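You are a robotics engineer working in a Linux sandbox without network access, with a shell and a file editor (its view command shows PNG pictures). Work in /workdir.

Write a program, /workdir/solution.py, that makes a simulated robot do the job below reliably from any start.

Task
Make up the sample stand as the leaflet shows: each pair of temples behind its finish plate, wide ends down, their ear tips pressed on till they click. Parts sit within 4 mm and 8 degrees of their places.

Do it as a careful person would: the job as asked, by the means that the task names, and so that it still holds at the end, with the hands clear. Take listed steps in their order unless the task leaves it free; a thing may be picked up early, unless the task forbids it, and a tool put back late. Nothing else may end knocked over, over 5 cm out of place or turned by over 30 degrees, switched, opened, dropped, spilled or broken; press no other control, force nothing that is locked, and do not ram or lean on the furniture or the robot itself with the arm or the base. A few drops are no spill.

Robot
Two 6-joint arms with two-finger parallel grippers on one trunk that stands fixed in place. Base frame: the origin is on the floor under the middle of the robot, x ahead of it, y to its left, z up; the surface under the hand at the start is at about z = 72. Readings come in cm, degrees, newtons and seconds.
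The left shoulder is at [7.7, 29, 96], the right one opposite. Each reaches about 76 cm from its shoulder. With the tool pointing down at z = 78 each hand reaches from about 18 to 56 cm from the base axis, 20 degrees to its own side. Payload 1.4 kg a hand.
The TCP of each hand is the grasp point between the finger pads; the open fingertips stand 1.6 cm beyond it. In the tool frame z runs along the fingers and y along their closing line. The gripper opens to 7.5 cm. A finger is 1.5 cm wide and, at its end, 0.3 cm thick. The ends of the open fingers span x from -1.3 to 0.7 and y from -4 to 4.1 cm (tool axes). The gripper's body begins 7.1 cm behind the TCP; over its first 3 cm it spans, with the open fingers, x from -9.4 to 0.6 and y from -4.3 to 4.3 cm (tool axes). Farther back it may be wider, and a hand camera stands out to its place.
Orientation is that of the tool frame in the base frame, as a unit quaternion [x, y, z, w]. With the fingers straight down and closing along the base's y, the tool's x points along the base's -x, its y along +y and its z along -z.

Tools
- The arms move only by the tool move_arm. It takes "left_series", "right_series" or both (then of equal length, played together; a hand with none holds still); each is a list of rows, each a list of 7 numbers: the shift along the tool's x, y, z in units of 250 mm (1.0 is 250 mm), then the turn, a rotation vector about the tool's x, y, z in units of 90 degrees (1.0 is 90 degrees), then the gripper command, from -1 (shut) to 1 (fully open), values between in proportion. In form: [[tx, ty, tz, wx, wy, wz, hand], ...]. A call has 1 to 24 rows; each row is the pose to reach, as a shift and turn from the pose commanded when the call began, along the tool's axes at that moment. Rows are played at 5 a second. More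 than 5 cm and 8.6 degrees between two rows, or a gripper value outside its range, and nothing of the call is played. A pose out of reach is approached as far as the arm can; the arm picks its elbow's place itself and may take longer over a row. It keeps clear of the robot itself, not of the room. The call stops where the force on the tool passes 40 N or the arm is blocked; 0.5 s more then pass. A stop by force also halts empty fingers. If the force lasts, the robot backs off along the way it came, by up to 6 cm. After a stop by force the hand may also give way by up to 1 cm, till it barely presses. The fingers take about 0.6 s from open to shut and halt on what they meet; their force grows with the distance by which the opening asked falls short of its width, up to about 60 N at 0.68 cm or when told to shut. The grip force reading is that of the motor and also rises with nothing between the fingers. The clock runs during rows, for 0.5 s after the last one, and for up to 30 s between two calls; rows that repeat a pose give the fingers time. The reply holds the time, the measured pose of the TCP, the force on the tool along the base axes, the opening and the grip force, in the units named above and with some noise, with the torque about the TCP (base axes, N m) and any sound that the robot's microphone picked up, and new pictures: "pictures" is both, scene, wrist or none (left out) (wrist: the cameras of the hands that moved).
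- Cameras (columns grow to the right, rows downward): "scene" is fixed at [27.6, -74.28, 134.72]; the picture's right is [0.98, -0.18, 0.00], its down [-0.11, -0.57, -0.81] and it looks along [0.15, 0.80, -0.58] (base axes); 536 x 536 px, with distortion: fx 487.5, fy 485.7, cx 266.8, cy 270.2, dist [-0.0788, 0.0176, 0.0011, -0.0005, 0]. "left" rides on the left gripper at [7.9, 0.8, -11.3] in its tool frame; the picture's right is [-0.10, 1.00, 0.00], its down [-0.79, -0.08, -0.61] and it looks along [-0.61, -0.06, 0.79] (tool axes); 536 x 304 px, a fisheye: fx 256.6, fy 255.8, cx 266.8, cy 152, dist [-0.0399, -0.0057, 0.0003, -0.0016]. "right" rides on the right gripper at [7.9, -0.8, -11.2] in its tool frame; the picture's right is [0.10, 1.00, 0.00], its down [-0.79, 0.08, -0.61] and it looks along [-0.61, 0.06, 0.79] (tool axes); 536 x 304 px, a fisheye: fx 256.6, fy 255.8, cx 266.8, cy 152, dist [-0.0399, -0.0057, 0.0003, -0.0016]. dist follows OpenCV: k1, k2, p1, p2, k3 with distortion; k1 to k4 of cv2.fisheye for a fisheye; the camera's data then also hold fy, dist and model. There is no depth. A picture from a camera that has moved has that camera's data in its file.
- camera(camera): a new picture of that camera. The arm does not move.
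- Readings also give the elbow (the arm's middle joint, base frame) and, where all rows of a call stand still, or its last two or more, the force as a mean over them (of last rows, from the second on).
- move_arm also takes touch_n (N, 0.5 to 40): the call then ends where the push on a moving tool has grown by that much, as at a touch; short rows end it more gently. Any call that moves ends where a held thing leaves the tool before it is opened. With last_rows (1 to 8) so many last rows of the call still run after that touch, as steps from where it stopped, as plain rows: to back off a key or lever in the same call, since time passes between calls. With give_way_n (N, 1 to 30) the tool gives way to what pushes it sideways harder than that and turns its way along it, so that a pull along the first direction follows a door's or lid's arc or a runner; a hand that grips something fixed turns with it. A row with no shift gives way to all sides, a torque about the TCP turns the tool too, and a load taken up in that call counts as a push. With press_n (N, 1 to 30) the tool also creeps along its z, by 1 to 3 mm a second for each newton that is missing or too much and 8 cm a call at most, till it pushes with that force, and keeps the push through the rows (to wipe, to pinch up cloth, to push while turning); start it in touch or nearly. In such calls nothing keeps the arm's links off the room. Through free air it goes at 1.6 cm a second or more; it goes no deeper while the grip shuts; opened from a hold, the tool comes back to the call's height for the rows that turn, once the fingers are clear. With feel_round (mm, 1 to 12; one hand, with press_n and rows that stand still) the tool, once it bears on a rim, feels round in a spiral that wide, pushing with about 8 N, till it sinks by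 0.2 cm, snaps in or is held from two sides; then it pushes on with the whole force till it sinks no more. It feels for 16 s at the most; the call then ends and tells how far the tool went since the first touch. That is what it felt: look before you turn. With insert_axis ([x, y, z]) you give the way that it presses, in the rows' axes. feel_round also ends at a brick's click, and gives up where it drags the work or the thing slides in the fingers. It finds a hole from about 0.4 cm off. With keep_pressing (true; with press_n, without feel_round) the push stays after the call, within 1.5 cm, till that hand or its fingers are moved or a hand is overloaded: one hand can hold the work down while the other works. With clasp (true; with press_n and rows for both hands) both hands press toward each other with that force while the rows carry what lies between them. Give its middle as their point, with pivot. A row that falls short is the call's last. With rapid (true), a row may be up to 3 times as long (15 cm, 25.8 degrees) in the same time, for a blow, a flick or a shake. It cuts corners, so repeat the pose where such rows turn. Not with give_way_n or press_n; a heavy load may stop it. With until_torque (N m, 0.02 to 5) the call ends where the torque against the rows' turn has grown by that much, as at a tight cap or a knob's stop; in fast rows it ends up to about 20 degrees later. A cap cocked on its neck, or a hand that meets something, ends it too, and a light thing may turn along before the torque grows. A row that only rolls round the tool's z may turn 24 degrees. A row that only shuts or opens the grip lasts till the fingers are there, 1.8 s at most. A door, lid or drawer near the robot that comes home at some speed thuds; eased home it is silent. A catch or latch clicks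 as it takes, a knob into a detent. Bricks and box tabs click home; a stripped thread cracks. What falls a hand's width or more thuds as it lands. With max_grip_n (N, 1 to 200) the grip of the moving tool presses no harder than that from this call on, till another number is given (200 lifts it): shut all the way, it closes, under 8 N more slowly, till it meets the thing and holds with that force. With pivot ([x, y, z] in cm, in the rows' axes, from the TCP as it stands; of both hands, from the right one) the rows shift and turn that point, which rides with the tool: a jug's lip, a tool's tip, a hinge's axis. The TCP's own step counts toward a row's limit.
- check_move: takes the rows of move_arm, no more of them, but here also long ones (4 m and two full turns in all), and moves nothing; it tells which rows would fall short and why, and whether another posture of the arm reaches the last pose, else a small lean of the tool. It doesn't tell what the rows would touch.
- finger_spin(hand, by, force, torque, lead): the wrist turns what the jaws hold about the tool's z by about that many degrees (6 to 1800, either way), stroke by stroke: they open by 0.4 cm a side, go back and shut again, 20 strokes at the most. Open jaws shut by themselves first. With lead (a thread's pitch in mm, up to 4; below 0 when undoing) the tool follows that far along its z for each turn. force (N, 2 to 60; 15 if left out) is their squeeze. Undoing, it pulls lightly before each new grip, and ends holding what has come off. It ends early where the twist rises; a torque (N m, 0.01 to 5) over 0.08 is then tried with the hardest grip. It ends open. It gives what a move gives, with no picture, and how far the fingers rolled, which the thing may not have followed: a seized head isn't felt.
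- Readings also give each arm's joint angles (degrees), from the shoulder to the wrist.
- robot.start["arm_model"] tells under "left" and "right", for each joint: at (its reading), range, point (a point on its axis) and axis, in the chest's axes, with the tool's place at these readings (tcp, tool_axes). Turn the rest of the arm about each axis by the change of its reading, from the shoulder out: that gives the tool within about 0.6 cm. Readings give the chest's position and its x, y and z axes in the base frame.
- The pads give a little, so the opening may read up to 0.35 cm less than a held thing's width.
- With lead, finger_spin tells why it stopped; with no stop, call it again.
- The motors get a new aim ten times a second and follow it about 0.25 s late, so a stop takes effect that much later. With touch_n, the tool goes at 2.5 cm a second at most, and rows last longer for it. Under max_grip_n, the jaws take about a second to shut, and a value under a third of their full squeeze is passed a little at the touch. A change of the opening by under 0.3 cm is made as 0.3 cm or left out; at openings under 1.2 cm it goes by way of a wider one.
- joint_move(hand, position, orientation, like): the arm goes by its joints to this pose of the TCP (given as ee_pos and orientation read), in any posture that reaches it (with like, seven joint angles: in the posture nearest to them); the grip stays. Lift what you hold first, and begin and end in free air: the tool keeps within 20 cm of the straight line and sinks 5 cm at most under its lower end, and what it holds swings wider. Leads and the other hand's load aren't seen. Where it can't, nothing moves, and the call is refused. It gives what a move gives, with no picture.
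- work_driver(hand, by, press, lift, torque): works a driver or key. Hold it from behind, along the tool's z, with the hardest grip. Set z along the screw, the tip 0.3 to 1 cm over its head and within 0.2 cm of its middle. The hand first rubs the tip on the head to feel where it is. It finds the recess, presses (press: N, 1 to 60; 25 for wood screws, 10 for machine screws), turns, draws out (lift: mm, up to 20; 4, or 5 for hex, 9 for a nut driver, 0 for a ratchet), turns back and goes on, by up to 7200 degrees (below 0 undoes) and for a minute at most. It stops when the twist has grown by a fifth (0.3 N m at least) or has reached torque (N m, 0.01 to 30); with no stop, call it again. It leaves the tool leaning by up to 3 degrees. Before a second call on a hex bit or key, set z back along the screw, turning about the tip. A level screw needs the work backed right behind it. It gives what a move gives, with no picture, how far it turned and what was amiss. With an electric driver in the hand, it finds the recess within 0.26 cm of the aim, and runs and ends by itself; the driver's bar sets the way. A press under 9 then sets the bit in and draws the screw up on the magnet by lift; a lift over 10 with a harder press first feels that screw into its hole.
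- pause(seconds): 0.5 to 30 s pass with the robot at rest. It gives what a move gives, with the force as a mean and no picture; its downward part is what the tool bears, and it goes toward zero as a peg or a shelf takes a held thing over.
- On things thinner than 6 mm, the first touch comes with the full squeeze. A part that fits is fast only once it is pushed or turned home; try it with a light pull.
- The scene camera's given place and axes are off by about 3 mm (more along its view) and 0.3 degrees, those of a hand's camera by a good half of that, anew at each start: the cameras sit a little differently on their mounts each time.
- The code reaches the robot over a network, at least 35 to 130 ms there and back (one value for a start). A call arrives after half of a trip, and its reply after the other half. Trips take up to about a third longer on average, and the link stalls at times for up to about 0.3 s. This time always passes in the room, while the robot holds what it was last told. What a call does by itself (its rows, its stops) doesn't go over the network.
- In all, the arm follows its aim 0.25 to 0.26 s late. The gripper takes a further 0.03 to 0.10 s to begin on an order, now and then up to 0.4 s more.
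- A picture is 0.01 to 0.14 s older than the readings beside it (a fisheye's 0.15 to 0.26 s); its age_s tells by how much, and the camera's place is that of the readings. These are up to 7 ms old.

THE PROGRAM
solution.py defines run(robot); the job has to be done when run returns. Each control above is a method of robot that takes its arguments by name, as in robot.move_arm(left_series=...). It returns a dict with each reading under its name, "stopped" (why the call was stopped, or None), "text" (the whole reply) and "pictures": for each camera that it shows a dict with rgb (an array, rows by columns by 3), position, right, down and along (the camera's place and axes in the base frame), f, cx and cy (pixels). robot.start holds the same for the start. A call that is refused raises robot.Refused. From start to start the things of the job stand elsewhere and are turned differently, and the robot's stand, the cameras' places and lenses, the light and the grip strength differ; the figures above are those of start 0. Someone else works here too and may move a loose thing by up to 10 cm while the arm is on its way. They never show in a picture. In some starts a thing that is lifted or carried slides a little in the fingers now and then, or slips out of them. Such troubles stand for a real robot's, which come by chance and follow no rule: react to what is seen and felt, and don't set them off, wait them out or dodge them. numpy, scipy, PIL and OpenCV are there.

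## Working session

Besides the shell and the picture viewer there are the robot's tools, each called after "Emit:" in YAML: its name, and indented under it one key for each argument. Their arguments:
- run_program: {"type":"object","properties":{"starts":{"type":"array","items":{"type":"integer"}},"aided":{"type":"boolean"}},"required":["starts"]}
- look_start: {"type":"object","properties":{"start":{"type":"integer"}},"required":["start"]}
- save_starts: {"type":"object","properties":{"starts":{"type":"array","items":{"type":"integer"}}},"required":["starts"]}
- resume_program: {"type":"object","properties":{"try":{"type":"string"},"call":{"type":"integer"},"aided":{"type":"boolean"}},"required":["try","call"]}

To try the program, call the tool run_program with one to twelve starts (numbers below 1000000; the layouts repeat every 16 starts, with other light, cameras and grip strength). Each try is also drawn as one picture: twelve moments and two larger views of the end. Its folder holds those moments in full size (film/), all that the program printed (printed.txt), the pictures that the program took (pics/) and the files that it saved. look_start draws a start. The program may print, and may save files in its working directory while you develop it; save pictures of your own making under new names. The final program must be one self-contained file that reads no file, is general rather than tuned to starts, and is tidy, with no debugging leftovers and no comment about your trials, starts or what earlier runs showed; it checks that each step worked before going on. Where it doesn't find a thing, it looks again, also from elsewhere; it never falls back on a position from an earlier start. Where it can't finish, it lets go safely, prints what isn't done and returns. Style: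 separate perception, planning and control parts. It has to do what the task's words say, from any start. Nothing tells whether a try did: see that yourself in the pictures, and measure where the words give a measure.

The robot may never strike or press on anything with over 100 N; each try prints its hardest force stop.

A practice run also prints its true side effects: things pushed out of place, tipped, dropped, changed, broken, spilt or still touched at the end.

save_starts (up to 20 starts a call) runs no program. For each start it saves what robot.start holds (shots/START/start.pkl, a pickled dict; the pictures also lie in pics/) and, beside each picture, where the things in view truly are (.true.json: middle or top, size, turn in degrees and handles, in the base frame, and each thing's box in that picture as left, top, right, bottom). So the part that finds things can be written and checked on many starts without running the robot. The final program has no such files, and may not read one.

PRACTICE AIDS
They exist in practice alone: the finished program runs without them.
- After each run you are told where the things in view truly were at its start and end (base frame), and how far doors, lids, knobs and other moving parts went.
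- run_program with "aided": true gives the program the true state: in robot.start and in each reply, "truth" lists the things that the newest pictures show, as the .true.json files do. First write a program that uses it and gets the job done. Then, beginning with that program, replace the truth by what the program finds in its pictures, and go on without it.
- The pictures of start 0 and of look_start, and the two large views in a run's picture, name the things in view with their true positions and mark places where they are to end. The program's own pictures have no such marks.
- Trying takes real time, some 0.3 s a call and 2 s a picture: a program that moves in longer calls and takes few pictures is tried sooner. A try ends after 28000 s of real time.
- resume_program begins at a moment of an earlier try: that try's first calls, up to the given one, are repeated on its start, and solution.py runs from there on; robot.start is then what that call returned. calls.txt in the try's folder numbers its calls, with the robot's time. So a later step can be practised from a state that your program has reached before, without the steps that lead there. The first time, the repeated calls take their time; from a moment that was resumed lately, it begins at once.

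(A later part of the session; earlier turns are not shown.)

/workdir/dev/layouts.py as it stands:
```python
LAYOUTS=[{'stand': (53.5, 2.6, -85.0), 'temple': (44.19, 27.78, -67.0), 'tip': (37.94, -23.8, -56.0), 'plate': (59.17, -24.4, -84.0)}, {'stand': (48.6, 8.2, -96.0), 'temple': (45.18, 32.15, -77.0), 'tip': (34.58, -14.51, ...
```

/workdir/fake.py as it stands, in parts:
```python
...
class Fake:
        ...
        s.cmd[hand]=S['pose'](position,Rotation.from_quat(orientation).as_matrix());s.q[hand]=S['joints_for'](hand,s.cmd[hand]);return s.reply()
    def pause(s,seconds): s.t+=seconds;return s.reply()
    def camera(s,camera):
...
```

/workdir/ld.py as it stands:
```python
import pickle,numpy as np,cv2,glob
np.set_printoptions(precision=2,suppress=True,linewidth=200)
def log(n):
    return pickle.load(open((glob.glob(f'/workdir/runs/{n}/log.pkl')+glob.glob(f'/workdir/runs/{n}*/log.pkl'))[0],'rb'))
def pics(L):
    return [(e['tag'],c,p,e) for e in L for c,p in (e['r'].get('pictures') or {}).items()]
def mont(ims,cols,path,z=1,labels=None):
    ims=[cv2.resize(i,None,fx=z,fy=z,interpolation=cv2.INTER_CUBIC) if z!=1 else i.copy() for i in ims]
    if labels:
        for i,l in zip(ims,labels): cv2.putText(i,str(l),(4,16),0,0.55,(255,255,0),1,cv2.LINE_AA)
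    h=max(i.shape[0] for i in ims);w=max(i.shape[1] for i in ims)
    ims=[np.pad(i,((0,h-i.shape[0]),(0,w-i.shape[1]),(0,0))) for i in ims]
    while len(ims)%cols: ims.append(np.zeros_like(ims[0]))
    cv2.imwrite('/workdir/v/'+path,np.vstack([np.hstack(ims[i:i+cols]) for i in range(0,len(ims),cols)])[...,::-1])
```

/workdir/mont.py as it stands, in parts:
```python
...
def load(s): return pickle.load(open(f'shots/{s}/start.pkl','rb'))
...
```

```bash
cd /workdir
cat > mk.sh <<'E'
#!/bin/bash
cd /workdir
if [ "$1" = final ]; then cat src/*.py > solution.py
elif [ -n "$1" ]; then (cat src/*.py; echo "REPLAY=('$(ls -d /workdir/runs/$1*|head -1)/log.pkl',$2)"; cat dev/dbg.py) > solution.py
else cat src/*.py dev/dbg.py > solution.py; fi
python -m py_compile solution.py
E
chmod +x mk.sh; ./mk.sh; sed -i 's/^    def pause/    def pause/' fake.py; (timeout 100 python fake.py 3 2>&1 | tail -8) & timeout 400 python sim.py 6 7 9 10 13 15 8 2>&1 | tail -20; wait
```

```text
6 cpu 64 sim 660 goL0/32:1.8 goL0/28:1.8 niL180/24:1.4 niL90/28:1.5 blL90/24:1.0!V blL90/20:1.2!V coL90/24:1.0!V coL90/24:1.2!V brR180/28:1.8 brR180/24:1.7 blR180/20:1.6 blR0/16:1.6 reR90/16:1.3 reR90/16:1.4 grR90/16:1.3 grR180/16:1.4 blR180/12:2.6 coR180/16:2.7 niR180/20:2.7 goR180/36:2.9
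7 cpu 22 sim 649 niL90/48:2.1 niL90/40:2.1 goL90/40:1.7 goL90/36:1.8 blL90/52:8.4 blR90/52:2.1 blL90/64:5.6 coL90/56:2.5 coL90/52:2.4 brL90/40:2.3 brL90/48:2.9 blL90/48:2.5 blL90/52:3.0 grR90/56:2.5 grR90/48:2.6 reR90/44:2.1 reR90/44:2.1 goR90/60:4.1 niR90/48:3.0 coR90/44:2.2 blR90/40:2.0
Trying again: no black plate can be brought to its place
Trying again: no black plate can be brought to its place
FAIL too many attempts failed
9 cpu 21 sim 485 goL90/24:1.2 goL90/32:1.5 niL90/28:1.3 niL90/28:1.4 coL90/28:1.1 coL90/32:1.5 blL90/28:1.1 blL90/28:1.3 blL90/36:2.0 blR180/32:1.8 brR180/24:1.6 brR180/24:1.5 reL90/40:1.8 reL90/48:2.3 grL90/28:1.6 grL90/40:1.9
10 cpu 25 sim 635 niL180/20:1.2 niL180/28:1.4 goL180/24:1.2 goL90/24:1.4 blL180/36:2.0 blL180/32:1.6 coL180/28:1.2 coL180/28:1.3 brL90/32:1.9 brR90/40:2.2 blR90/36:2.1 blR90/36:2.2 grR90/40:1.8 grR90/36:1.9 reR90/40:1.9 reR90/40:2.0 goR90/40:2.6 niR90/40:2.6 coR90/40:2.0 blR90/40:2.0
13 cpu 25 sim 691 niL90/32:1.3 niL90/32:1.5 goL90/32:1.3 goL90/32:1.5 blL90/32:1.2 blL90/32:1.5 coL90/32:1.2 coL90/32:1.3 brL90/40:2.3 brL90/52:3.1 blL90/44:2.3 blL90/56:3.0 grL90/40:1.9 grL90/48:2.5 reR180/44:2.2 reR180/36:1.9 goR90/44:9.0 goL90/44:2.1 niL90/52:3.4 coR90/48:2.8 blR90/40:2.1
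15 cpu 19 sim 673 niL90/52:2.2 niL90/48:2.4 goL90/44:1.9 goL90/44:2.0 blL90/72:4.3 blL90/68:5.6 coL90/60:2.6 coL90/56:2.4 brL90/48:2.7 brL90/60:6.0 blL90/52:2.9 blR90/64:4.7 grL90/60:2.9 grR90/52:3.3 reR90/52:2.5 reR90/48:2.3 goR90/44:9.3 goL90/48:2.4 niR90/52:3.5 coR90/44:2.3 blR90/40:2.1
8 cpu 27 sim 639 niL90/60:2.7 niL90/52:2.9 goL90/48:2.0 goL90/44:2.1 blR90/68:5.4 blR90/64:5.8 coR90/52:2.2 coL90/68:3.3 brR90/68:5.2 brR0/24:9.3!V brR90/64:3.8 blR90/60:3.2 blR90/56:3.1 grR90/52:2.5 grR90/48:2.6 reR90/44:2.2 reR90/44:2.1 goR90/52:3.3 niR90/44:2.9 coR90/44:2.3 blR90/40:2.1
```

Emit:
run_program:
  starts: [0,2,21,22]
  aided: true

```text
start 0: the program ran to its end; ended at 266 s after 199 calls; force stops 0; side effects: none; picture: runs/019_start0/film.png
truly, at the start (base frame, cm): sample stand middle [53.5, 2.6, 73.9], turned -85.0 degrees; gold finish plate middle [60.9, -21.5, 74.8], turned -84.0 degrees; gold temple middle [45.3, 30.0, 78.4], turned -67.0 degrees; gold temple middle [42.9, 25.5, 78.4], turned -67.0 degrees; nickel finish plate middle [56.9, -21.9, 74.8], turned -84.0 degrees; nickel temple middle [40.7, 31.5, 78.4], turned -67.0 degrees; nickel temple middle [47.8, 24.1, 78.4], turned -67.0 degrees; copper finish plate middle [61.4, -26.9, 74.8], turned -84.0 degrees; copper temple middle [44.1, 22.5, 78.4], turned -67.0 degrees; copper temple middle [44.1, 32.9, 78.4], turned -67.0 degrees; black finish plate middle [57.5, -27.3, 74.8], turned -84.0 degrees; black temple middle [46.6, 27.1, 78.4], turned -67.0 degrees; black temple middle [42.0, 28.6, 78.4], turned -67.0 degrees; brown ear tip middle [35.4, -23.6, 76.0], turned -56.0 degrees; brown ear tip middle [40.5, -24.0, 76.0], turned -56.0 degrees; blue ear tip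 middle [36.9, -18.7, 76.0], turned -56.0 degrees
truly, at the end (base frame, cm): sample stand middle [53.5, 2.6, 73.9], turned -85.0 degrees; gold finish plate middle [60.9, -21.5, 74.8], turned -84.0 degrees; gold temple middle [45.3, 30.0, 78.4], turned -67.0 degrees; gold temple middle [42.9, 25.5, 78.4], turned -67.0 degrees; nickel finish plate middle [56.9, -21.9, 74.8], turned -84.0 degrees; nickel temple middle [55.8, 4.8, 79.2], turned -85.0 degrees; nickel temple middle [47.8, 24.1, 78.4], turned -67.0 degrees; copper finish plate middle [61.4, -26.9, 74.8], turned -84.0 degrees; copper temple middle [44.1, 22.5, 78.4], turned -67.0 degrees; copper temple middle [44.1, 32.9, 78.4], turned -67.0 degrees; black finish plate middle [57.5, -27.3, 74.8], turned -84.0 degrees; black temple middle [46.6, 27.1, 78.4], turned -67.0 degrees; black temple middle [42.0, 28.6, 78.4], turned -67.0 degrees; brown ear tip middle [35.4, -23.6, 76.0], turned -56.0 degrees; brown ear tip middle [40.5, -24.0, 76.0], turned -56.0 degrees; blue ear tip middle [36.9, -18.7, 76.0], turned -56.0 degrees
een where it should be
[133 177s] PICK nickel temple left hand, yaw 90, pitch 36
  136 l sta 0.60/190 tem 0.89/25 | mv [-0.1  1.7  0.3] 0.33/11 0.91/29 0.90/13 T-e [-0.06  0.   -0.  ] tilt 2(2) z 73.2
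  138 l sta 0.59/200 tem 0.88/34 | mv [-0.2 -1.  -0.5] 0.24/9 0.92/33 0.92/19 T-e [-0.06  0.02 -0.  ] tilt 2(2) z 73.2
Trying again: the nickel temple is not to be seen where it should be
[142 188s] PICK nickel temple left hand, yaw 90, pitch 20
  145 l sta 0.56/297 tem 0.90/49 | mv [ 0.7 -0.1  0.2] 0.58/21 0.96/33 0.96/22 T-e [-0.07  0.01 -0.  ] tilt 2(2) z 73.2
  147 l sta 0.57/307 tem 0.91/48 | mv [-0.2 -0.7 -0. ] 0.43/18 0.88/31 0.97/27 T-e [-0.04  0.02 -0.  ] tilt 2(2) z 73.2
  150 l sta 0.56/322 tem 0.90/58 | mv [-0.1 -0.3  0.1] 0.48/11 T-e [-0.03 -0.   -0.01] tilt 2(2) z 73.2
  152 l sta 0.57/319 tem 0.89/58 | mv [-0.1  0.6  0. ] 0.45/11 T-e [-0.02  0.   -0.  ] tilt 2(2) z 73.2
  154 l sta 0.57/320 tem 0.89/58 | mv [-0.   0.1 -0.1] - T-e [-0.01  0.   -0.  ] tilt 2(2) z 73.2
Trying again: the nickel temple is not to be seen where it should be
[159 208s] PICK nickel temple left hand, yaw 0, pitch -8
  162 l sta 0.46/79 tem 0.84/75 ear 0.71/39 | mv [1.  1.3 0.3] 0.49/33 - 0.33/33 T-e [ 0.05  0.02 -0.  ] tilt 2(3) z 73.2
  164 l sta 0.41/80 tem 0.85/72 ear 0.69/42 | mv [ 0.4 -0.5  0.2] 0.49/33 - 0.31/33 T-e [ 0.06  0.07 -0.  ] tilt 2(2) z 73.2
  173 l sta 0.44/29 tem 0.87/64 ear 0.58/52 | mv [ 0.7 -1.1 -0.9] 0.49/33 T-e [0.05 0.04 0.  ] tilt 2(2) z 73.2
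  177 l sta 0.47/33 tem 0.88/61 ear 0.52/54 | mv [-0.5 -0.9 -0.2] 0.54/32 T-e [0.05 0.02 0.  ] tilt 2(3) z 73.2
  179 l sta 0.77/24 tem 0.89/62 ear 0.57/55 | mv [ 0.   0.2 -0.4] 0.24/11 T-e [ 0.06 -0.09  0.  ] tilt 3(3) z 73.2
Trying again: the nickel temple is not to be seen where it should be
[183 238s] PICK nickel temple left hand, yaw 90, pitch 24
  186 l sta 0.59/265 tem 0.91/40 | mv [-1.7 -0.5  0.2] 0.43/17 0.95/33 0.93/20 T-e [-0.05 -0.06 -0.  ] tilt 3(1) z 73.2
  188 l sta 0.55/286 tem 0.90/47 | mv [ 0.1 -0.4  0. ] 0.27/15 0.95/33 0.96/25 T-e [-0.05 -0.07  0.  ] tilt 3(2) z 73.2
  191 l sta 0.56/312 tem 0.88/56 | mv [-0.6  0.5  0.3] 0.68/9 T-e [-0.03 -0.09 -0.  ] tilt 3(2) z 73.2
  193 l sta 0.56/303 tem 0.88/56 | mv [-0.1  0.9 -0.3] 0.37/9 T-e [-0.02 -0.1  -0.  ] tilt 3(2) z 73.2
  195 l sta 0.56/305 tem 0.88/56 | mv [-0.  0. -0.] - T-e [-0.01 -0.01 -0.  ] tilt 3(2) z 73.2
Trying again: the nickel temple is not to be seen where it should be
Giving up: too many attempts failed
[199 266s] END cpu 20

start 2: the program ran to its end; ended at 291 s after 212 calls; force stops 0; side effects: none; picture: runs/019_start2/film.png
truly, at the start (base frame, cm): sample stand middle [47.5, 1.9, 73.9], turned -78.0 degrees; gold finish plate middle [61.4, -21.5, 74.8], turned -109.0 degrees; gold temple middle [51.1, 28.6, 78.4], turned -85.0 degrees; gold temple middle [47.4, 25.0, 78.4], turned -85.0 degrees; nickel finish plate middle [57.6, -20.2, 74.8], turned -109.0 degrees; nickel temple middle [47.2, 31.5, 78.4], turned -85.0 degrees; nickel temple middle [51.6, 22.2, 78.4], turned -85.0 degrees; copper finish plate middle [59.6, -26.6, 74.8], turned -109.0 degrees; copper temple middle [47.6, 21.9, 78.4], turned -85.0 degrees; copper temple middle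 [50.8, 31.8, 78.4], turned -85.0 degrees; black finish plate middle [55.8, -25.3, 74.8], turned -109.0 degrees; black temple middle [51.4, 25.4, 78.4], turned -85.0 degrees; black temple middle [47.4, 28.3, 78.4], turned -85.0 degrees; brown ear tip middle [43.1, -21.1, 76.0], turned -82.0 degrees; brown ear tip middle [47.5, -23.7, 76.0], turned -82.0 degrees; blue ear tip middle [46.6, -17.4, 76.0], turned -82.0 degrees
truly, at the end (base frame, cm): sample stand middle [47.5, 1.9, 73.9], turned -78.0 degrees; gold finish plate middle [61.4, -21.5, 74.8], turned -109.0 degrees; gold temple middle [51.1, 28.6, 78.4], turned -85.0 degrees; gold temple middle [47.4, 25.0, 78.4], turned -85.0 degrees; nickel finish plate middle [57.6, -20.2, 74.8], turned -109.0 degrees; nickel temple middle [49.8, 4.5, 79.2], turned -78.0 degrees; nickel temple middle [51.5, 22.2, 78.4], turned -85.0 degrees; copper finish plate middle [59.6, -26.6, 74.8], turned -109.0 degrees; copper temple middle [47.6, 21.9, 78.4], turned -85.0 degrees; copper temple middle [50.8, 31.8, 78.4], turned -85.0 degrees; black finish plate middle [55.8, -25.3, 74.8], turned -109.0 degrees; black temple middle [51.3, 25.4, 78.4], turned -85.0 degrees; black temple middle [47.4, 28.3, 78.4], turned -85.0 degrees; brown ear tip middle [43.1, -21.1, 76.0], turned -82.0 degrees; brown ear tip middle [47.5, -23.7, 76.0], turned -82.0 degrees; blue ear tip middle [46.6, -17.4, 76.0], turned -82.0 degrees
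) z 73.2
  145 l sta 0.69/152 tem 0.90/55 pla 0.43/44 | mv [0.8 0.5 0.4] 0.53/6 T-e [ 0.02 -0.02  0.03] tilt 4(4) z 73.2
  148 l sta 0.70/161 tem 0.90/55 pla 0.43/44 | mv [-0.4 -0.2 -0.3] 0.72/6 T-e [ 0.02 -0.02  0.03] tilt 4(4) z 73.2
  150 l sta 0.70/160 tem 0.90/55 pla 0.44/44 | mv [-0.1 -0.1 -0.1] - T-e [ 0.03 -0.02  0.03] tilt 4(4) z 73.2
Trying again: the nickel temple is not to be seen where it should be
[155 209s] PICK nickel temple left hand, yaw 90, pitch 28
  158 l sta 0.77/106 tem 0.92/34 pla 0.44/53 | mv [-0.3 -0.8  0.1] 0.74/13 0.95/14 0.08/14 T-e [0.01 0.03 0.03] tilt 4(3) z 73.2
  160 l sta 0.72/124 tem 0.92/41 pla 0.43/50 | mv [ 0.5  1.6 -0.1] 0.74/11 0.89/12 0.05/20 T-e [0.04 0.04 0.03] tilt 4(4) z 73.2
  162 l sta 0.71/152 tem 0.90/54 pla 0.46/43 | mv [ 0.2 -0.  -0. ] 0.67/6 T-e [0.03 0.01 0.03] tilt 4(4) z 73.2
  166 l sta 0.70/163 tem 0.89/55 pla 0.41/44 | mv [-0.2 -0.3 -0. ] 0.66/6 T-e [0.03 0.01 0.03] tilt 4(4) z 73.2
  168 l sta 0.69/162 tem 0.91/55 pla 0.42/44 | mv [ 0.1 -0.1 -0.2] - T-e [0.03 0.01 0.03] tilt 4(4) z 73.2
Trying again: the nickel temple is not to be seen where it should be
[173 231s] PICK nickel temple left hand, yaw 0, pitch 28
  176 l sta 0.70/351 tem 0.76/32 ear 0.18/5 pla 0.26/61 | mv [ 0.4 -1.4  1.2] 0.94/11 - - T-e [0.03 0.   0.03] tilt 4(4) z 73.2
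  178 l sta 0.69/315 tem 0.76/36 pla 0.34/57 | mv [0.1 1.6 0.6] 0.91/9 - 0.06/10 T-e [ 0.05 -0.01  0.03] tilt 4(3) z 73.2
  182 l sta 0.67/182 tem 0.77/44 ear 0.22/9 pla 0.46/40 | mv [ 0.3 -1.  -1.2] 0.40/5 T-e [0.04 0.02 0.04] tilt 4(3) z 73.2
  191 l sta 0.67/191 tem 0.80/45 pla 0.40/41 | mv [ 0.3 -0.  -0.1] 0.63/5 T-e [0.05 0.05 0.05] tilt 4(3) z 73.2
Trying again: the fingers missed the nickel temple
[197 264s] PICK nickel temple left hand, yaw 90, pitch 32
  200 l sta 0.77/105 tem 0.87/34 pla 0.41/49 | mv [-0.4  0.7 -1. ] 0.70/11 0.95/33 0.06/15 T-e [0.11 0.03 0.05] tilt 4(3) z 73.2
  202 l sta 0.78/109 tem 0.89/37 pla 0.43/46 | mv [-0.   0.2  0.3] 0.79/9 0.92/32 0.05/19 T-e [0.09 0.03 0.06] tilt 4(3) z 73.2
  204 l sta 0.70/147 tem 0.89/54 pla 0.48/41 | mv [0.2 0.4 0.1] 0.70/4 T-e [ 0.08 -0.05  0.06] tilt 4(3) z 73.2
  206 l sta 0.72/143 tem 0.90/53 pla 0.50/41 | mv [-0.1  0.  -0. ] 0.70/4 T-e [ 0.08 -0.06  0.06] tilt 4(3) z 73.2
  208 l sta 0.71/143 tem 0.90/53 pla 0.49/41 | mv [-0.  -0.6 -0.1] - T-e [0.07 0.04 0.06] tilt 4(3) z 73.2
Trying again: the nickel temple is not to be seen where it should be
Giving up: too many attempts failed
[212 291s] END cpu 26

start 21: the program ran to its end; ended at 198 s after 137 calls; force stops 0; side effects: none; picture: runs/019_start21/film.png
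truly, at the start (base frame, cm): sample stand middle [64.0, 3.4, 73.9], turned -85.0 degrees; gold finish plate middle [69.2, -20.5, 74.8], turned -115.0 degrees; gold temple middle [50.4, 22.3, 78.4], turned -75.0 degrees; gold temple middle [47.4, 18.1, 78.4], turned -75.0 degrees; nickel finish plate middle [65.6, -18.8, 74.8], turned -115.0 degrees; nickel temple middle [46.0, 24.4, 78.4], turned -75.0 degrees; nickel temple middle [52.1, 16.1, 78.4], turned -75.0 degrees; copper finish plate middle [66.9, -25.3, 74.8], turned -115.0 degrees; copper temple middle [48.2, 15.1, 78.4], turned -75.0 degrees; copper temple middle [49.5, 25.4, 78.4], turned -75.0 degrees; black finish plate middle [63.3, -23.6, 74.8], turned -115.0 degrees; black temple middle [51.2, 19.2, 78.4], turned -75.0 degrees; black temple middle [46.9, 21.3, 78.4], turned -75.0 degrees; brown ear tip middle [42.6, -16.8, 76.0], turned -98.0 degrees; brown ear tip middle [46.1, -20.5, 76.0], turned -98.0 degrees; blue ear tip middle [47.0, -14.2, 76.0], turned -98.0 degrees
truly, at the end (base frame, cm): sample stand middle [64.0, 3.4, 73.9], turned -85.0 degrees; gold finish plate middle [69.2, -20.5, 74.8], turned -115.0 degrees; gold temple middle [50.4, 22.3, 78.4], turned -75.0 degrees; gold temple middle [47.4, 18.1, 78.4], turned -75.0 degrees; nickel finish plate middle [65.6, -18.8, 74.8], turned -115.0 degrees; nickel temple middle [66.3, 5.6, 79.2], turned -85.0 degrees; nickel temple middle [52.1, 16.1, 78.4], turned -75.0 degrees; copper finish plate middle [66.9, -25.3, 74.8], turned -115.0 degrees; copper temple middle [48.2, 15.1, 78.4], turned -75.0 degrees; copper temple middle [49.6, 25.4, 78.4], turned -75.0 degrees; black finish plate middle [63.3, -23.6, 74.8], turned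 -115.0 degrees; black temple middle [51.2, 19.2, 78.4], turned -75.0 degrees; black temple middle [46.9, 21.3, 78.4], turned -75.0 degrees; brown ear tip middle [42.6, -16.8, 76.0], turned -98.0 degrees; brown ear tip middle [46.1, -20.5, 76.0], turned -98.0 degrees; blue ear tip middle [47.0, -14.2, 76.0], turned -98.0 degrees
-e [-0.06 -0.36  0.01] tilt 2(2) z 73.2
  85 l sta 0.54/427 tem 0.82/27 pla 0.46/52 | mv [ 0.1  0.2 -0.9] 0.87/5 0.88/31 0.92/18 T-e [-0.03 -0.38  0.01] tilt 2(2) z 73.2
  88 l sta 0.55/435 tem 0.76/52 pla 0.53/43 | mv [ 0.1 -0.4 -0.3] - T-e [-0.06 -0.39  0.01] tilt 2(2) z 73.2
Trying again: the nickel temple is not to be seen where it should be
[91 139s] PICK nickel temple left hand, yaw 90, pitch 48
  94 l sta 0.52/391 pla 0.51/50 | mv [-0.5  0.8  0.7] 0.85/6 0.89/23 0.94/12 T-e [-0.05 -0.44  0.01] tilt 2(2) z 73.2
  96 l sta 0.54/413 tem 0.77/25 pla 0.48/47 | mv [ 0.5  0.6 -0.5] - 0.89/30 0.93/18 T-e [-0.06 -0.43  0.01] tilt 2(2) z 73.2
Trying again: the nickel temple is not to be seen where it should be
[99 148s] PICK nickel temple left hand, yaw 90, pitch 48
  102 l sta 0.56/396 pla 0.48/51 | mv [-0.4 -0.1 -0.2] 0.82/5 0.88/25 0.92/13 T-e [-0.04 -0.47  0.01] tilt 2(2) z 73.2
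  104 l sta 0.54/417 tem 0.77/28 pla 0.49/48 | mv [-0.2 -0.6  0.1] - 0.87/30 0.94/19 T-e [-0.04 -0.47  0.01] tilt 2(2) z 73.2
Trying again: the nickel temple is not to be seen where it should be
[107 156s] PICK nickel temple left hand, yaw 90, pitch 48
  110 l sta 0.53/399 pla 0.48/50 | mv [-0.1  0.7  0.2] 0.83/5 0.89/25 0.93/14 T-e [-0.02 -0.49  0.01] tilt 2(2) z 73.2
  112 l sta 0.55/418 tem 0.77/26 pla 0.49/47 | mv [ 0. -0.  0.] - 0.88/30 0.94/19 T-e [ 0.   -0.51  0.01] tilt 2(2) z 73.2
Trying again: the nickel temple is not to be seen where it should be
[115 165s] PICK nickel temple left hand, yaw 90, pitch 52
  118 l sta 0.57/376 pla 0.47/45 | mv [ 0.2  1.3 -0.2] 0.86/4 0.88/23 0.93/13 T-e [-0.01 -0.54  0.01] tilt 2(2) z 73.2
  120 l sta 0.54/396 tem 0.73/10 pla 0.54/41 | mv [-0.1 -0.7 -0.2] - 0.88/28 0.90/18 T-e [-0.01 -0.55  0.01] tilt 2(2) z 73.2
Trying again: the nickel temple is not to be seen where it should be
[123 174s] PICK nickel temple left hand, yaw 90, pitch 60
  126 l sta 0.57/338 pla 0.53/26 | mv [ 0.7  0.4 -0.7] - 0.88/22 0.86/15 T-e [-0.03 -0.54  0.01] tilt 2(2) z 73.2
Trying again: the nickel temple is not to be seen where it should be
[129 181s] PICK nickel temple left hand, yaw 90, pitch 48
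  132 l sta 0.53/394 pla 0.52/52 | mv [-1.5 -1.   1.6] 0.85/6 0.89/22 0.94/12 T-e [-0.01 -0.59  0.  ] tilt 2(2) z 73.2
  134 l sta 0.54/422 tem 0.75/26 pla 0.49/46 | mv [ 0.1 -0.6 -0.8] - 0.89/30 0.91/19 T-e [ 0.02 -0.61  0.  ] tilt 2(2) z 73.2
Trying again: the nickel temple is not to be seen where it should be
Giving up: too many attempts failed
[137 198s] END cpu 19

start 22: the program ran to its end; ended at 410 s after 310 calls; force stops 0; side effects: none; picture: runs/019_start22/film.png
truly, at the start (base frame, cm): sample stand middle [41.4, 1.5, 73.9], turned 163.0 degrees; gold finish plate middle [53.1, -15.8, 74.8], turned -90.0 degrees; gold temple middle [51.1, 25.8, 78.4], turned -94.0 degrees; gold temple middle [46.9, 22.8, 78.4], turned -94.0 degrees; nickel finish plate middle [49.1, -15.8, 74.8], turned -90.0 degrees; nickel temple middle [47.7, 29.2, 78.4], turned -94.0 degrees; nickel temple middle [50.7, 19.4, 78.4], turned -94.0 degrees; copper finish plate middle [53.1, -21.2, 74.8], turned -90.0 degrees; copper temple middle [46.7, 19.6, 78.4], turned -94.0 degrees; copper temple middle [51.3, 29.0, 78.4], turned -94.0 degrees; black finish plate middle [49.1, -21.2, 74.8], turned -90.0 degrees; black temple middle [50.9, 22.6, 78.4], turned -94.0 degrees; black temple middle [47.5, 26.0, 78.4], turned -94.0 degrees; brown ear tip middle [35.3, -16.1, 76.0], turned -78.0 degrees; brown ear tip middle [39.9, -18.4, 76.0], turned -78.0 degrees; blue ear tip middle [38.5, -12.2, 76.0], turned -78.0 degrees
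truly, at the end (base frame, cm): sample stand middle [41.4, 1.5, 73.9], turned 163.0 degrees; gold finish plate middle [53.1, -15.8, 74.8], turned -90.0 degrees; gold temple middle [49.5, -3.5, 79.2], turned -16.0 degrees; gold temple middle [52.5, -4.5, 79.2], turned 163.0 degrees; nickel finish plate middle [49.1, -15.8, 74.8], turned -90.0 degrees; nickel temple middle [47.7, 29.2, 78.4], turned -94.0 degrees; nickel temple middle [51.1, 19.3, 78.4], turned -94.0 degrees; copper finish plate middle [53.1, -21.2, 74.8], turned -90.0 degrees; copper temple middle [46.7, 19.6, 78.4], turned -94.0 degrees; copper temple middle [51.3, 29.0, 78.4], turned -94.0 degrees; black finish plate middle [49.1, -21.2, 74.8], turned -90.0 degrees; black temple middle [50.9, 22.6, 78.4], turned -94.0 degrees; black temple middle [47.5, 26.0, 78.4], turned -94.0 degrees; brown ear tip middle [35.3, -16.1, 76.0], turned -78.0 degrees; brown ear tip middle [39.9, -18.4, 76.0], turned -78.0 degrees; blue ear tip middle [38.5, -12.2, 76.0], turned -78.0 degrees
uld be
[244 327s] PICK nickel temple left hand, yaw 0, pitch 28
  247 l sta 0.59/419 tem 0.87/36 ear 0.39/43 pla 0.59/44 | mv [0.5 1.1 0.7] 0.31/32 - - T-e [0.24 0.11 0.  ] tilt 1(0) z 73.2
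  249 l sta 0.61/387 tem 0.84/40 ear 0.37/31 pla 0.48/41 | mv [-0.2  0.3  0. ] 0.28/33 - - T-e [0.22 0.12 0.  ] tilt 1(0) z 73.2
  252 l sta 0.63/318 tem 0.81/50 ear 0.17/6 pla 0.54/40 | mv [ 0.4  0.4 -0.3] 0.36/31 T-e [0.23 0.12 0.  ] tilt 1(0) z 73.2
  254 l sta 0.63/316 tem 0.80/48 ear 0.24/14 pla 0.59/40 | mv [-0.3  0.3  0.2] 0.50/27 T-e [0.23 0.1  0.01] tilt 1(0) z 73.2
Trying again: the fingers missed the nickel temple
[260 346s] PICK nickel temple left hand, yaw 0, pitch 28
  263 l sta 0.60/421 tem 0.86/37 ear 0.36/53 pla 0.54/45 | mv [-0.2 -0.3  0.3] 0.18/33 - - T-e [0.35 0.02 0.01] tilt 0(0) z 73.2
Trying again: the nickel temple is not to be seen where it should be
[267 355s] PICK nickel temple left hand, yaw 90, pitch 36
  270 l sta 0.62/188 tem 0.80/35 pla 0.31/37 | mv [ 1.  -1.4 -0.6] 0.73/13 0.07/14 0.95/30 T-e [0.26 0.01 0.01] tilt 0(0) z 73.2
  272 l sta 0.62/191 tem 0.83/40 pla 0.36/25 | mv [-0.1  0.5  0. ] 0.67/10 0.10/20 0.95/33 T-e [ 0.2  -0.01  0.01] tilt 0(0) z 73.2
  274 l sta 0.58/202 tem 0.88/54 pla 0.26/20 | mv [-0.5 -0.   0.3] 0.62/4 T-e [ 0.16 -0.03  0.01] tilt 0(0) z 73.2
  283 l sta 0.59/203 tem 0.89/54 pla 0.32/20 | mv [-0.9 -1.4  0.1] 0.55/4 T-e [ 0.14 -0.05  0.01] tilt 0(0) z 73.2
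  288 l sta 0.60/198 tem 0.89/54 pla 0.33/19 | mv [-0.   0.3  0.1] 0.53/4 T-e [ 0.14 -0.06  0.01] tilt 0(0) z 73.2
  290 l sta 0.60/198 tem 0.90/54 pla 0.34/19 | mv [-0.2 -0.1  0. ] - T-e [0.13 0.03 0.01] tilt 1(0) z 73.2
Trying again: the nickel temple is not to be seen where it should be
[294 387s] PICK nickel temple left hand, yaw 90, pitch 36
  297 l sta 0.64/179 tem 0.89/34 pla 0.36/28 | mv [0.9 0.3 0.2] 0.74/14 0.16/14 0.95/30 T-e [-0.28  0.02  0.01] tilt 0(3) z 73.2
  299 l sta 0.63/186 tem 0.90/39 pla 0.48/25 | mv [ 0.1 -0.5  0. ] 0.63/13 0.09/19 0.95/33 T-e [-0.28  0.02  0.01] tilt 0(3) z 73.2
  301 l sta 0.60/199 tem 0.90/52 pla 0.40/21 | mv [-0.4  0.9  0. ] 0.69/7 T-e [-0.27  0.01  0.01] tilt 0(3) z 73.2
  304 l sta 0.60/198 tem 0.90/51 pla 0.37/20 | mv [-0.2  0.2  0.1] 0.69/7 T-e [-0.24 -0.02  0.02] tilt 0(2) z 73.2
  306 l sta 0.60/197 tem 0.91/51 pla 0.39/20 | mv [-0.2 -0.2  0.1] - T-e [-0.23 -0.03  0.02] tilt 0(2) z 73.2
Trying again: the nickel temple is not to be seen where it should be
Giving up: too many attempts failed
[310 410s] END cpu 29
```

```bash
cd /workdir; cat > ov.py <<'E'
import sys,glob,cv2,numpy as np
from ld import mont
# ov.py run:n,n run:n ... -> v/a.png (central crops)
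ims=[];lab=[];full='-f' in sys.argv
for a in sys.argv[1:]:
    if a[0]=='-': continue
    r,ns=a.split(':');d=(glob.glob('/workdir/runs/'+r)+glob.glob('/workdir/runs/'+r+'*'))[0]
    for n in ns.split(','):
        im=cv2.imread(d+'/o%04d.jpg'%int(n))[...,::-1]
        ims.append(np.ascontiguousarray(im if full else im[60:,290:790]));lab.append(r[-7:]+':'+n)
mont(ims,2 if full else 3 if len(ims)!=4 else 4,'a.png',.75 if full else 1,lab)
E
python ov.py 019_start0:145,150,179 019_start21:94 019_start22:247,297; head -40 runs/019_start0/printed.txt | cut -c1-200
```

```text
[4 3s] locate left stand True [ 51.44   1.6  -89.81]
[4 3s] locate left temple rack True [ 44.69  27.3  -71.69]
[4 3s] locate left ear tip rack True [ 34.54 -23.91 -61.06]
[4 3s] locate left plate rack True [ 55.67 -25.96 -88.45]
[4 3s] locate left leaflet True [ 66.15  -5.21 -89.18]
[6 10s] locate right stand True [ 53.14   1.73 -87.1 ]
  6 r sta 0.60/514 tem 0.53/180 ear 0.81/87 pla 0.60/154 | mv [-1.4  0.2 -4.5]  
  8 l sta 0.49/478 tem 0.59/179 pla 0.19/76 | mv [-6.6 -1.2 -2.9]  
[8 14s] inspected temple rack [ 44.2   27.61 -66.87] nickel copper black gold gold black copper nickel
  10 r sta 0.55/259 tem 0.40/175 ear 0.69/141 pla 0.59/67 | mv [ 1.6 -1.5 -1.2]  
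[10 17s] inspected ear tip rack [ 38.02 -23.91 -55.9 ] green blue brown green red brown blue red
  12 r sta 0.55/442 pla 0.69/134 | mv [-2.1  0.   0.7]  
[12 20s] inspected plate rack [ 59.21 -24.48 -83.97] nickel gold black copper
  14 l sta 0.60/362 ear 0.51/164 pla 0.52/87 | mv [0.7 3.2 1.1]  
[14 25s] inspected stand [ 53.38   2.59 -85.  ] 
  17 r sta 0.60/373 tem 0.48/181 pla 0.67/47 | mv [-0.3  0.7 -2.6]  
[17 32s] inspected stand [ 53.41   2.6  -84.95] 
[17 32s] PICK nickel temple left hand, yaw 90, pitch 32
  20 l sta 0.59/225 tem 0.91/34 | mv [ 2.2 -3.2  3. ] 0.30/13 0.82/17 0.93/33 T-e [-0.05 -0.01  0.  ] tilt 2(2) z 73.2
  22 l sta 0.58/225 tem 0.89/36 | mv [ 0.5  2.3 -0.1] 0.15/9 0.82/22 0.92/33 T-e [-0.07  0.    0.  ] tilt 2(2) z 73.2
Trying again: the nickel temple is not to be seen where it should be
[26 46s] PICK nickel temple left hand, yaw 90, pitch 36
  29 l sta 0.60/202 tem 0.88/27 | mv [ 0.  -0.   0.4] 0.24/11 0.87/16 0.92/31 T-e [-0.03  0.    0.  ] tilt 2(2) z 73.2
Trying again: the nickel temple is not to be seen where it should be
[32 53s] PICK nickel temple left hand, yaw 90, pitch 36
  35 l sta 0.56/281 tem 0.86/55 | mv [-0.4 -0.6  1.8] 0.44/28 0.95/7 0.76/31 T-e [ 0.09 -0.08 -0.01] tilt 2(1) z 73.2
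  37 l sta 0.55/276 tem 0.69/83 | mv [-0.8  0.  -0.4] 0.47/33 0.78/5 0.77/33 T-e [ 0.12 -0.08 -0.01] tilt 2(1) z 73.2
  39 l sta 0.50/267 tem 0.72/135 | mv [ 0.2  1.2 -1.3] 0.51/33 T-e [ 0.13 -0.1  -0.01] tilt 2(1) z 73.2
  48 l sta 0.49/272 tem 0.73/130 | mv [ 0.2 -0.9 -0.1] 0.48/33 T-e [ 0.13 -0.1  -0.01] tilt 2(1) z 73.2
  50 l sta 0.50/273 tem 0.70/131 | mv [ 0.  -0.4  0.1] 0.52/22 T-e [ 0.17 -0.17 -0.  ] tilt 2(1) z 73.2
  52 l sta 0.55/280 tem 0.83/68 | mv [ 0.2 -0.1  0.6] 0.71/31 T-e [ 0.18 -0.16 -0.06] tilt 2(1) z 77.4
[52 77s] picked w 0.23 off [-0.12  0.05 -0.1 ] [ 0.39  0.2  -0.27]
[52 77s] PLACE nickel temple stand [-2.   2.6  2. ] nickel
  55 l sta 0.76/170 pla 0.60/87 | mv [ 1.9  0.1 -2.3] 0.64/35 T-e [-0.1  -0.09  0.  ] tilt 2(1) z 77.4
  57 r sta 0.56/448 tem 0.36/153 | mv [ 2.2 -0.3  1. ] 0.50/31 T-e [-0.16 -0.   -0.17] tilt 2(3) z 77.4
  58 l sta 0.77/168 pla 0.60/86 | mv [-0.   0.3  0. ] 0.63/36 T-e [-0.18 -0.05 -0.2 ] tilt 2(3) z 77.4
  61 r sta 0.55/448 tem 0.37/154 | mv [-0.1 -0.3  0.1] 0.41/30 T-e [-0.05  0.12 -0.16] tilt 1(0) z 75.9
  62 l sta 0.74/184 pla 0.63/66 | mv [ 0.9  2.  -0.2] 0.48/36 T-e [-0.17 -0.06 -0.13] tilt 1(0) z 75.9
  70 r sta 0.56/447 tem 0.39/154 | mv [-0.1 -0.2  0.2] 0.43/30 T-e [-0.21 -0.12 -0.11] tilt 2(1) z 76.0
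  71 l sta 0.73/192 pla 0.57/84 | mv [-0.3 -0.6  0.1] 0.51/37 T-e [-0.18 -0.02 -0.12] tilt 2(2) z 76.0
```

View /workdir/v/a.png

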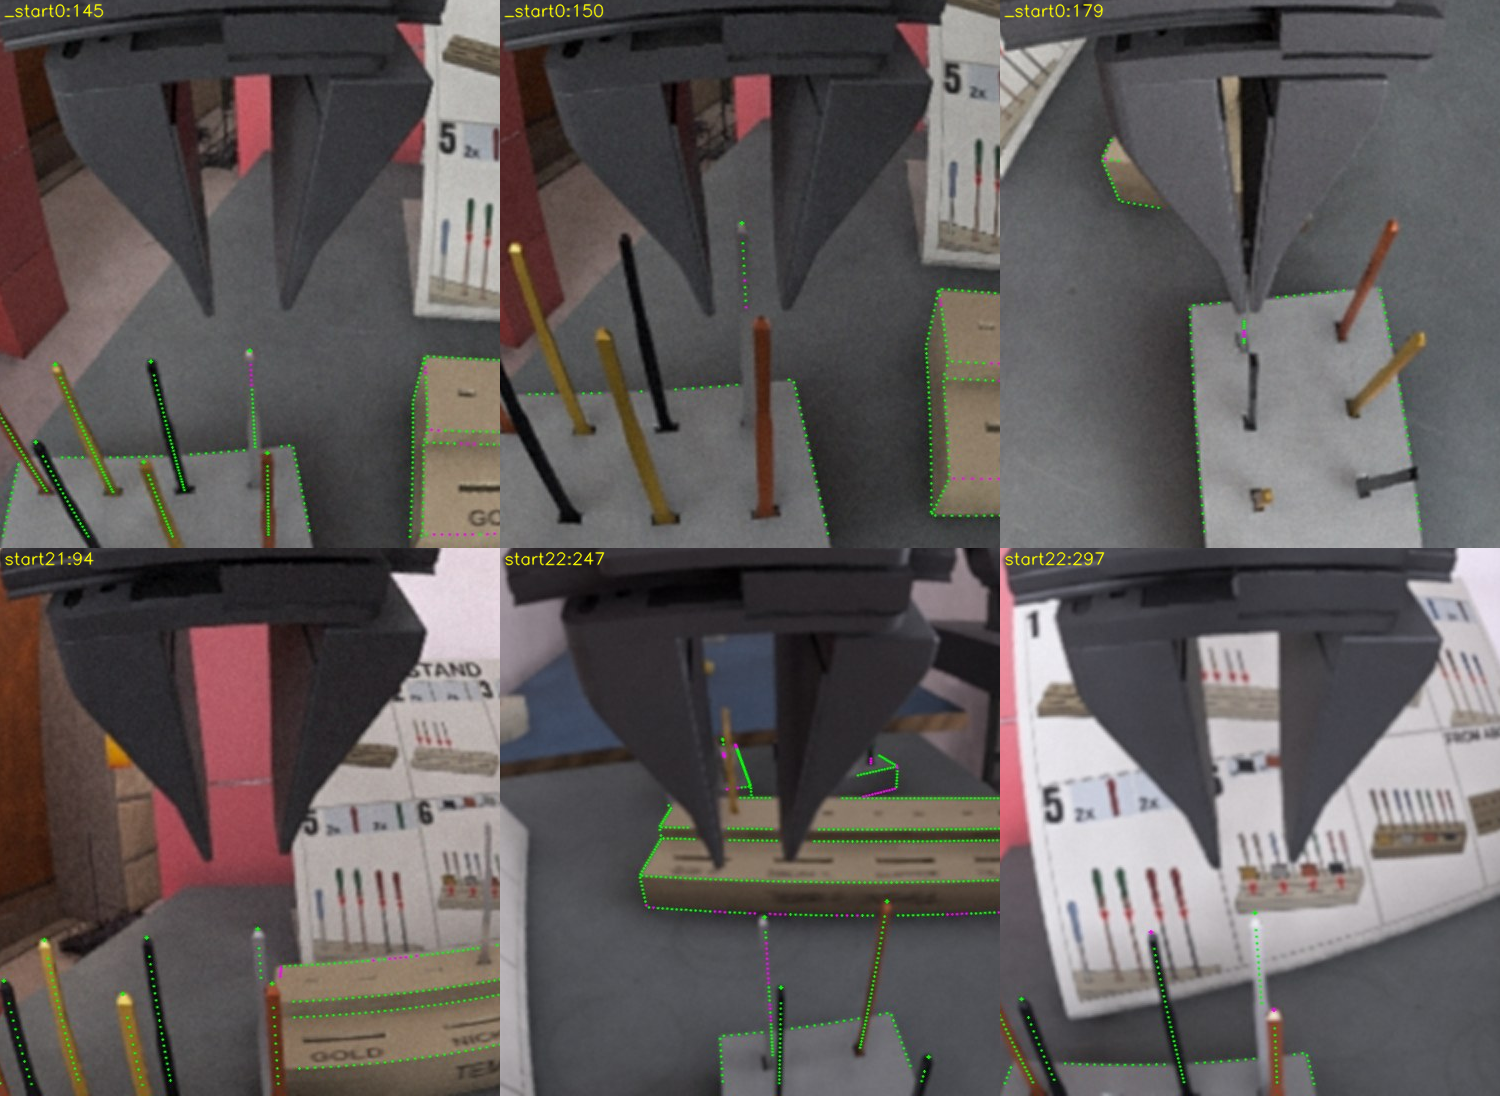

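```bash
cd /workdir; cat >> ld.py <<'E'
def rlog(n):
    f=open((glob.glob(f'/workdir/runs/{n}/log.pkl')+glob.glob(f'/workdir/runs/{n}*/log.pkl'))[0],'rb')
    while True:
        try: yield pickle.load(f)
        except EOFError: return
E
python - <<'E'
from ld import *
for n in ('019_start0','019_start2','019_start22'):
    last=1
    for i,e in enumerate(rlog(n)):
        if e['call']=='move_arm' and 'left_series' in e['kw']:
            g=e['kw']['left_series'][-1][6]
            if g==-1 and last!=-1: print(n,i,e['r']['left_grip_width'],e['r']['left_grip_force'],end=' | ')
            last=g
    print()
E
grep -n "PICK\|missed\|picked" runs/019_start22/printed.txt | cut -c1-120 | head -30; sed -n 40,62p runs/019_start0/printed.txt | cut -c1-170
```

```text
019_start0 49 0.23 60.5 | 019_start0 127 0.21 59.3 | 019_start0 153 0.21 59.7 | 019_start0 178 0.1 59.8 | 019_start0 194 0.21 60.6 | 
019_start2 36 0.2 51.1 | 019_start2 80 0.2 51.2 | 019_start2 97 0.2 51.0 | 019_start2 114 0.2 51.0 | 019_start2 132 0.2 50.7 | 019_start2 149 0.2 50.4 | 019_start2 167 0.2 51.0 | 019_start2 192 0.08 51.0 | 019_start2 207 0.2 50.2 | 
019_start22 32 0.08 51.7 | 019_start22 56 0.08 52.3 | 019_start22 81 0.08 51.9 | 019_start22 97 0.12 52.3 | 019_start22 138 0.12 51.6 | 019_start22 175 0.12 52.1 | 019_start22 208 0.08 51.8 | 019_start22 230 0.08 52.1 | 019_start22 255 0.08 51.4 | 019_start22 289 0.2 52.1 | 019_start22 305 0.2 52.5 | 
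19:[17 32s] PICK gold temple left hand, yaw 0, pitch 36
24:Trying again: the fingers missed the gold temple
25:[37 60s] PICK gold temple left hand, yaw 0, pitch 36
30:Trying again: the fingers missed the gold temple
31:[60 88s] PICK gold temple left hand, yaw 180, pitch 36
34:[69 107s] PICK gold temple left hand, yaw 0, pitch 36
39:Trying again: the fingers missed the gold temple
40:[85 130s] PICK gold temple left hand, yaw 180, pitch 40
47:[100 150s] picked w 0.12 off [-0.08 -0.06  0.01] [-0.48  0.44 -0.98]
62:[126 182s] PICK gold temple left hand, yaw 0, pitch 32
69:[141 202s] picked w 0.12 off [-0.06  0.04  0.17] [-0.28 -0.44 -0.04]
84:[162 226s] PICK nickel temple left hand, yaw 0, pitch 24
91:[181 251s] PICK nickel temple left hand, yaw 0, pitch 20
97:Trying again: the fingers missed the nickel temple
98:[213 289s] PICK nickel temple left hand, yaw 0, pitch 24
103:Trying again: the fingers missed the nickel temple
104:[235 316s] PICK nickel temple left hand, yaw 0, pitch 20
108:[244 327s] PICK nickel temple left hand, yaw 0, pitch 28
113:Trying again: the fingers missed the nickel temple
114:[260 346s] PICK nickel temple left hand, yaw 0, pitch 28
117:[267 355s] PICK nickel temple left hand, yaw 90, pitch 36
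125:[294 387s] PICK nickel temple left hand, yaw 90, pitch 36
  71 l sta 0.73/192 pla 0.57/84 | mv [-0.3 -0.6  0.1] 0.51/37 T-e [-0.18 -0.02 -0.12] tilt 2(2) z 76.0
  79 r sta 0.55/446 tem 0.40/153 | mv [ 0.1  0.1 -0.1] 0.39/30 T-e [-0.13 -0.02 -0.14] tilt 2(2) z 76.0
  80 l sta 0.73/190 pla 0.60/80 | mv [0.1 0.5 0. ] 0.50/37 T-e [-0.16 -0.05 -0.14] tilt 2(2) z 76.0
  83 r sta 0.55/445 tem 0.40/153 | mv [ 0.1  0.  -0. ] 0.39/28 T-e [-0.19 -0.11 -0.06] tilt 1(1) z 75.5
  84 l sta 0.69/202 tem 0.34/6 pla 0.64/61 | mv [-0.  -0.1  0.1] 0.44/36 T-e [-0.2  -0.07 -0.1 ] tilt 1(1) z 75.5
   entry [-0.01  0.16  1.6 ] limit 1.8
  86 r sta 0.55/446 tem 0.39/153 | mv [ 0.1 -0.1 -0.1] 0.30/23 T-e [-0.15 -0.23 -0.11] tilt 1(0) z 74.2
  87 l sta 0.59/263 pla 0.61/71 | mv [-0.8 -0.9 -0.3] 0.50/30 T-e [-0.1  -0.11 -0.12] tilt 1(0) z 74.2
   entry [-0.01  0.12  0.32] limit 0.45
  90 l sta 0.80/156 pla 0.62/72 | mv [-0.3 -0.5 -0.3] 0.47/34 T-e [-0.08 -0.07  0.  ] tilt 2(1) z 74.0
[90 124s] placed [ 0.33 -0.48  0.1 ] cpu 13
[90 124s] PICK nickel temple left hand, yaw 90, pitch 28
  93 l sta 0.62/215 tem 0.90/35 | mv [ 1.  -0.1  1.8] 0.33/15 0.94/33 0.90/15 T-e [-0.04 -0.02  0.  ] tilt 2(3) z 73.2
  95 l sta 0.57/235 tem 0.89/41 | mv [ 0.1 -0.3 -0.2] 0.21/12 0.94/33 0.91/21 T-e [-0.05 -0.01  0.  ] tilt 2(3) z 73.2
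Trying again: the nickel temple is not to be seen where it should be
[99 137s] PICK nickel temple left hand, yaw 90, pitch 24
  102 l sta 0.58/256 tem 0.91/42 | mv [ 0.4 -0.6  0.1] 0.33/16 0.95/33 0.93/19 T-e [-0.03 -0.    0.  ] tilt 2(3) z 73.2
  104 l sta 0.54/280 tem 0.90/46 | mv [-0.1 -0.2 -0.2] 0.24/14 0.96/33 0.94/25 T-e [-0.04  0.    0.  ] tilt 2(2) z 73.2
Trying again: the nickel temple is not to be seen where it should be
[108 148s] PICK nickel temple left hand, yaw 90, pitch 28
  111 l sta 0.60/226 tem 0.92/37 | mv [ 0.1  1.9 -0.2] 0.29/14 0.94/33 0.92/18 T-e [-0.06  0.    0.  ] tilt 2(2) z 73.2
  113 l sta 0.57/247 tem 0.89/42 | mv [ 0.  -0.6  0.1] 0.19/12 0.95/33 0.92/23 T-e [-0.06 -0.    0.  ] tilt 2(2) z 73.2
Trying again: the nickel temple is not to be seen where it should be
```

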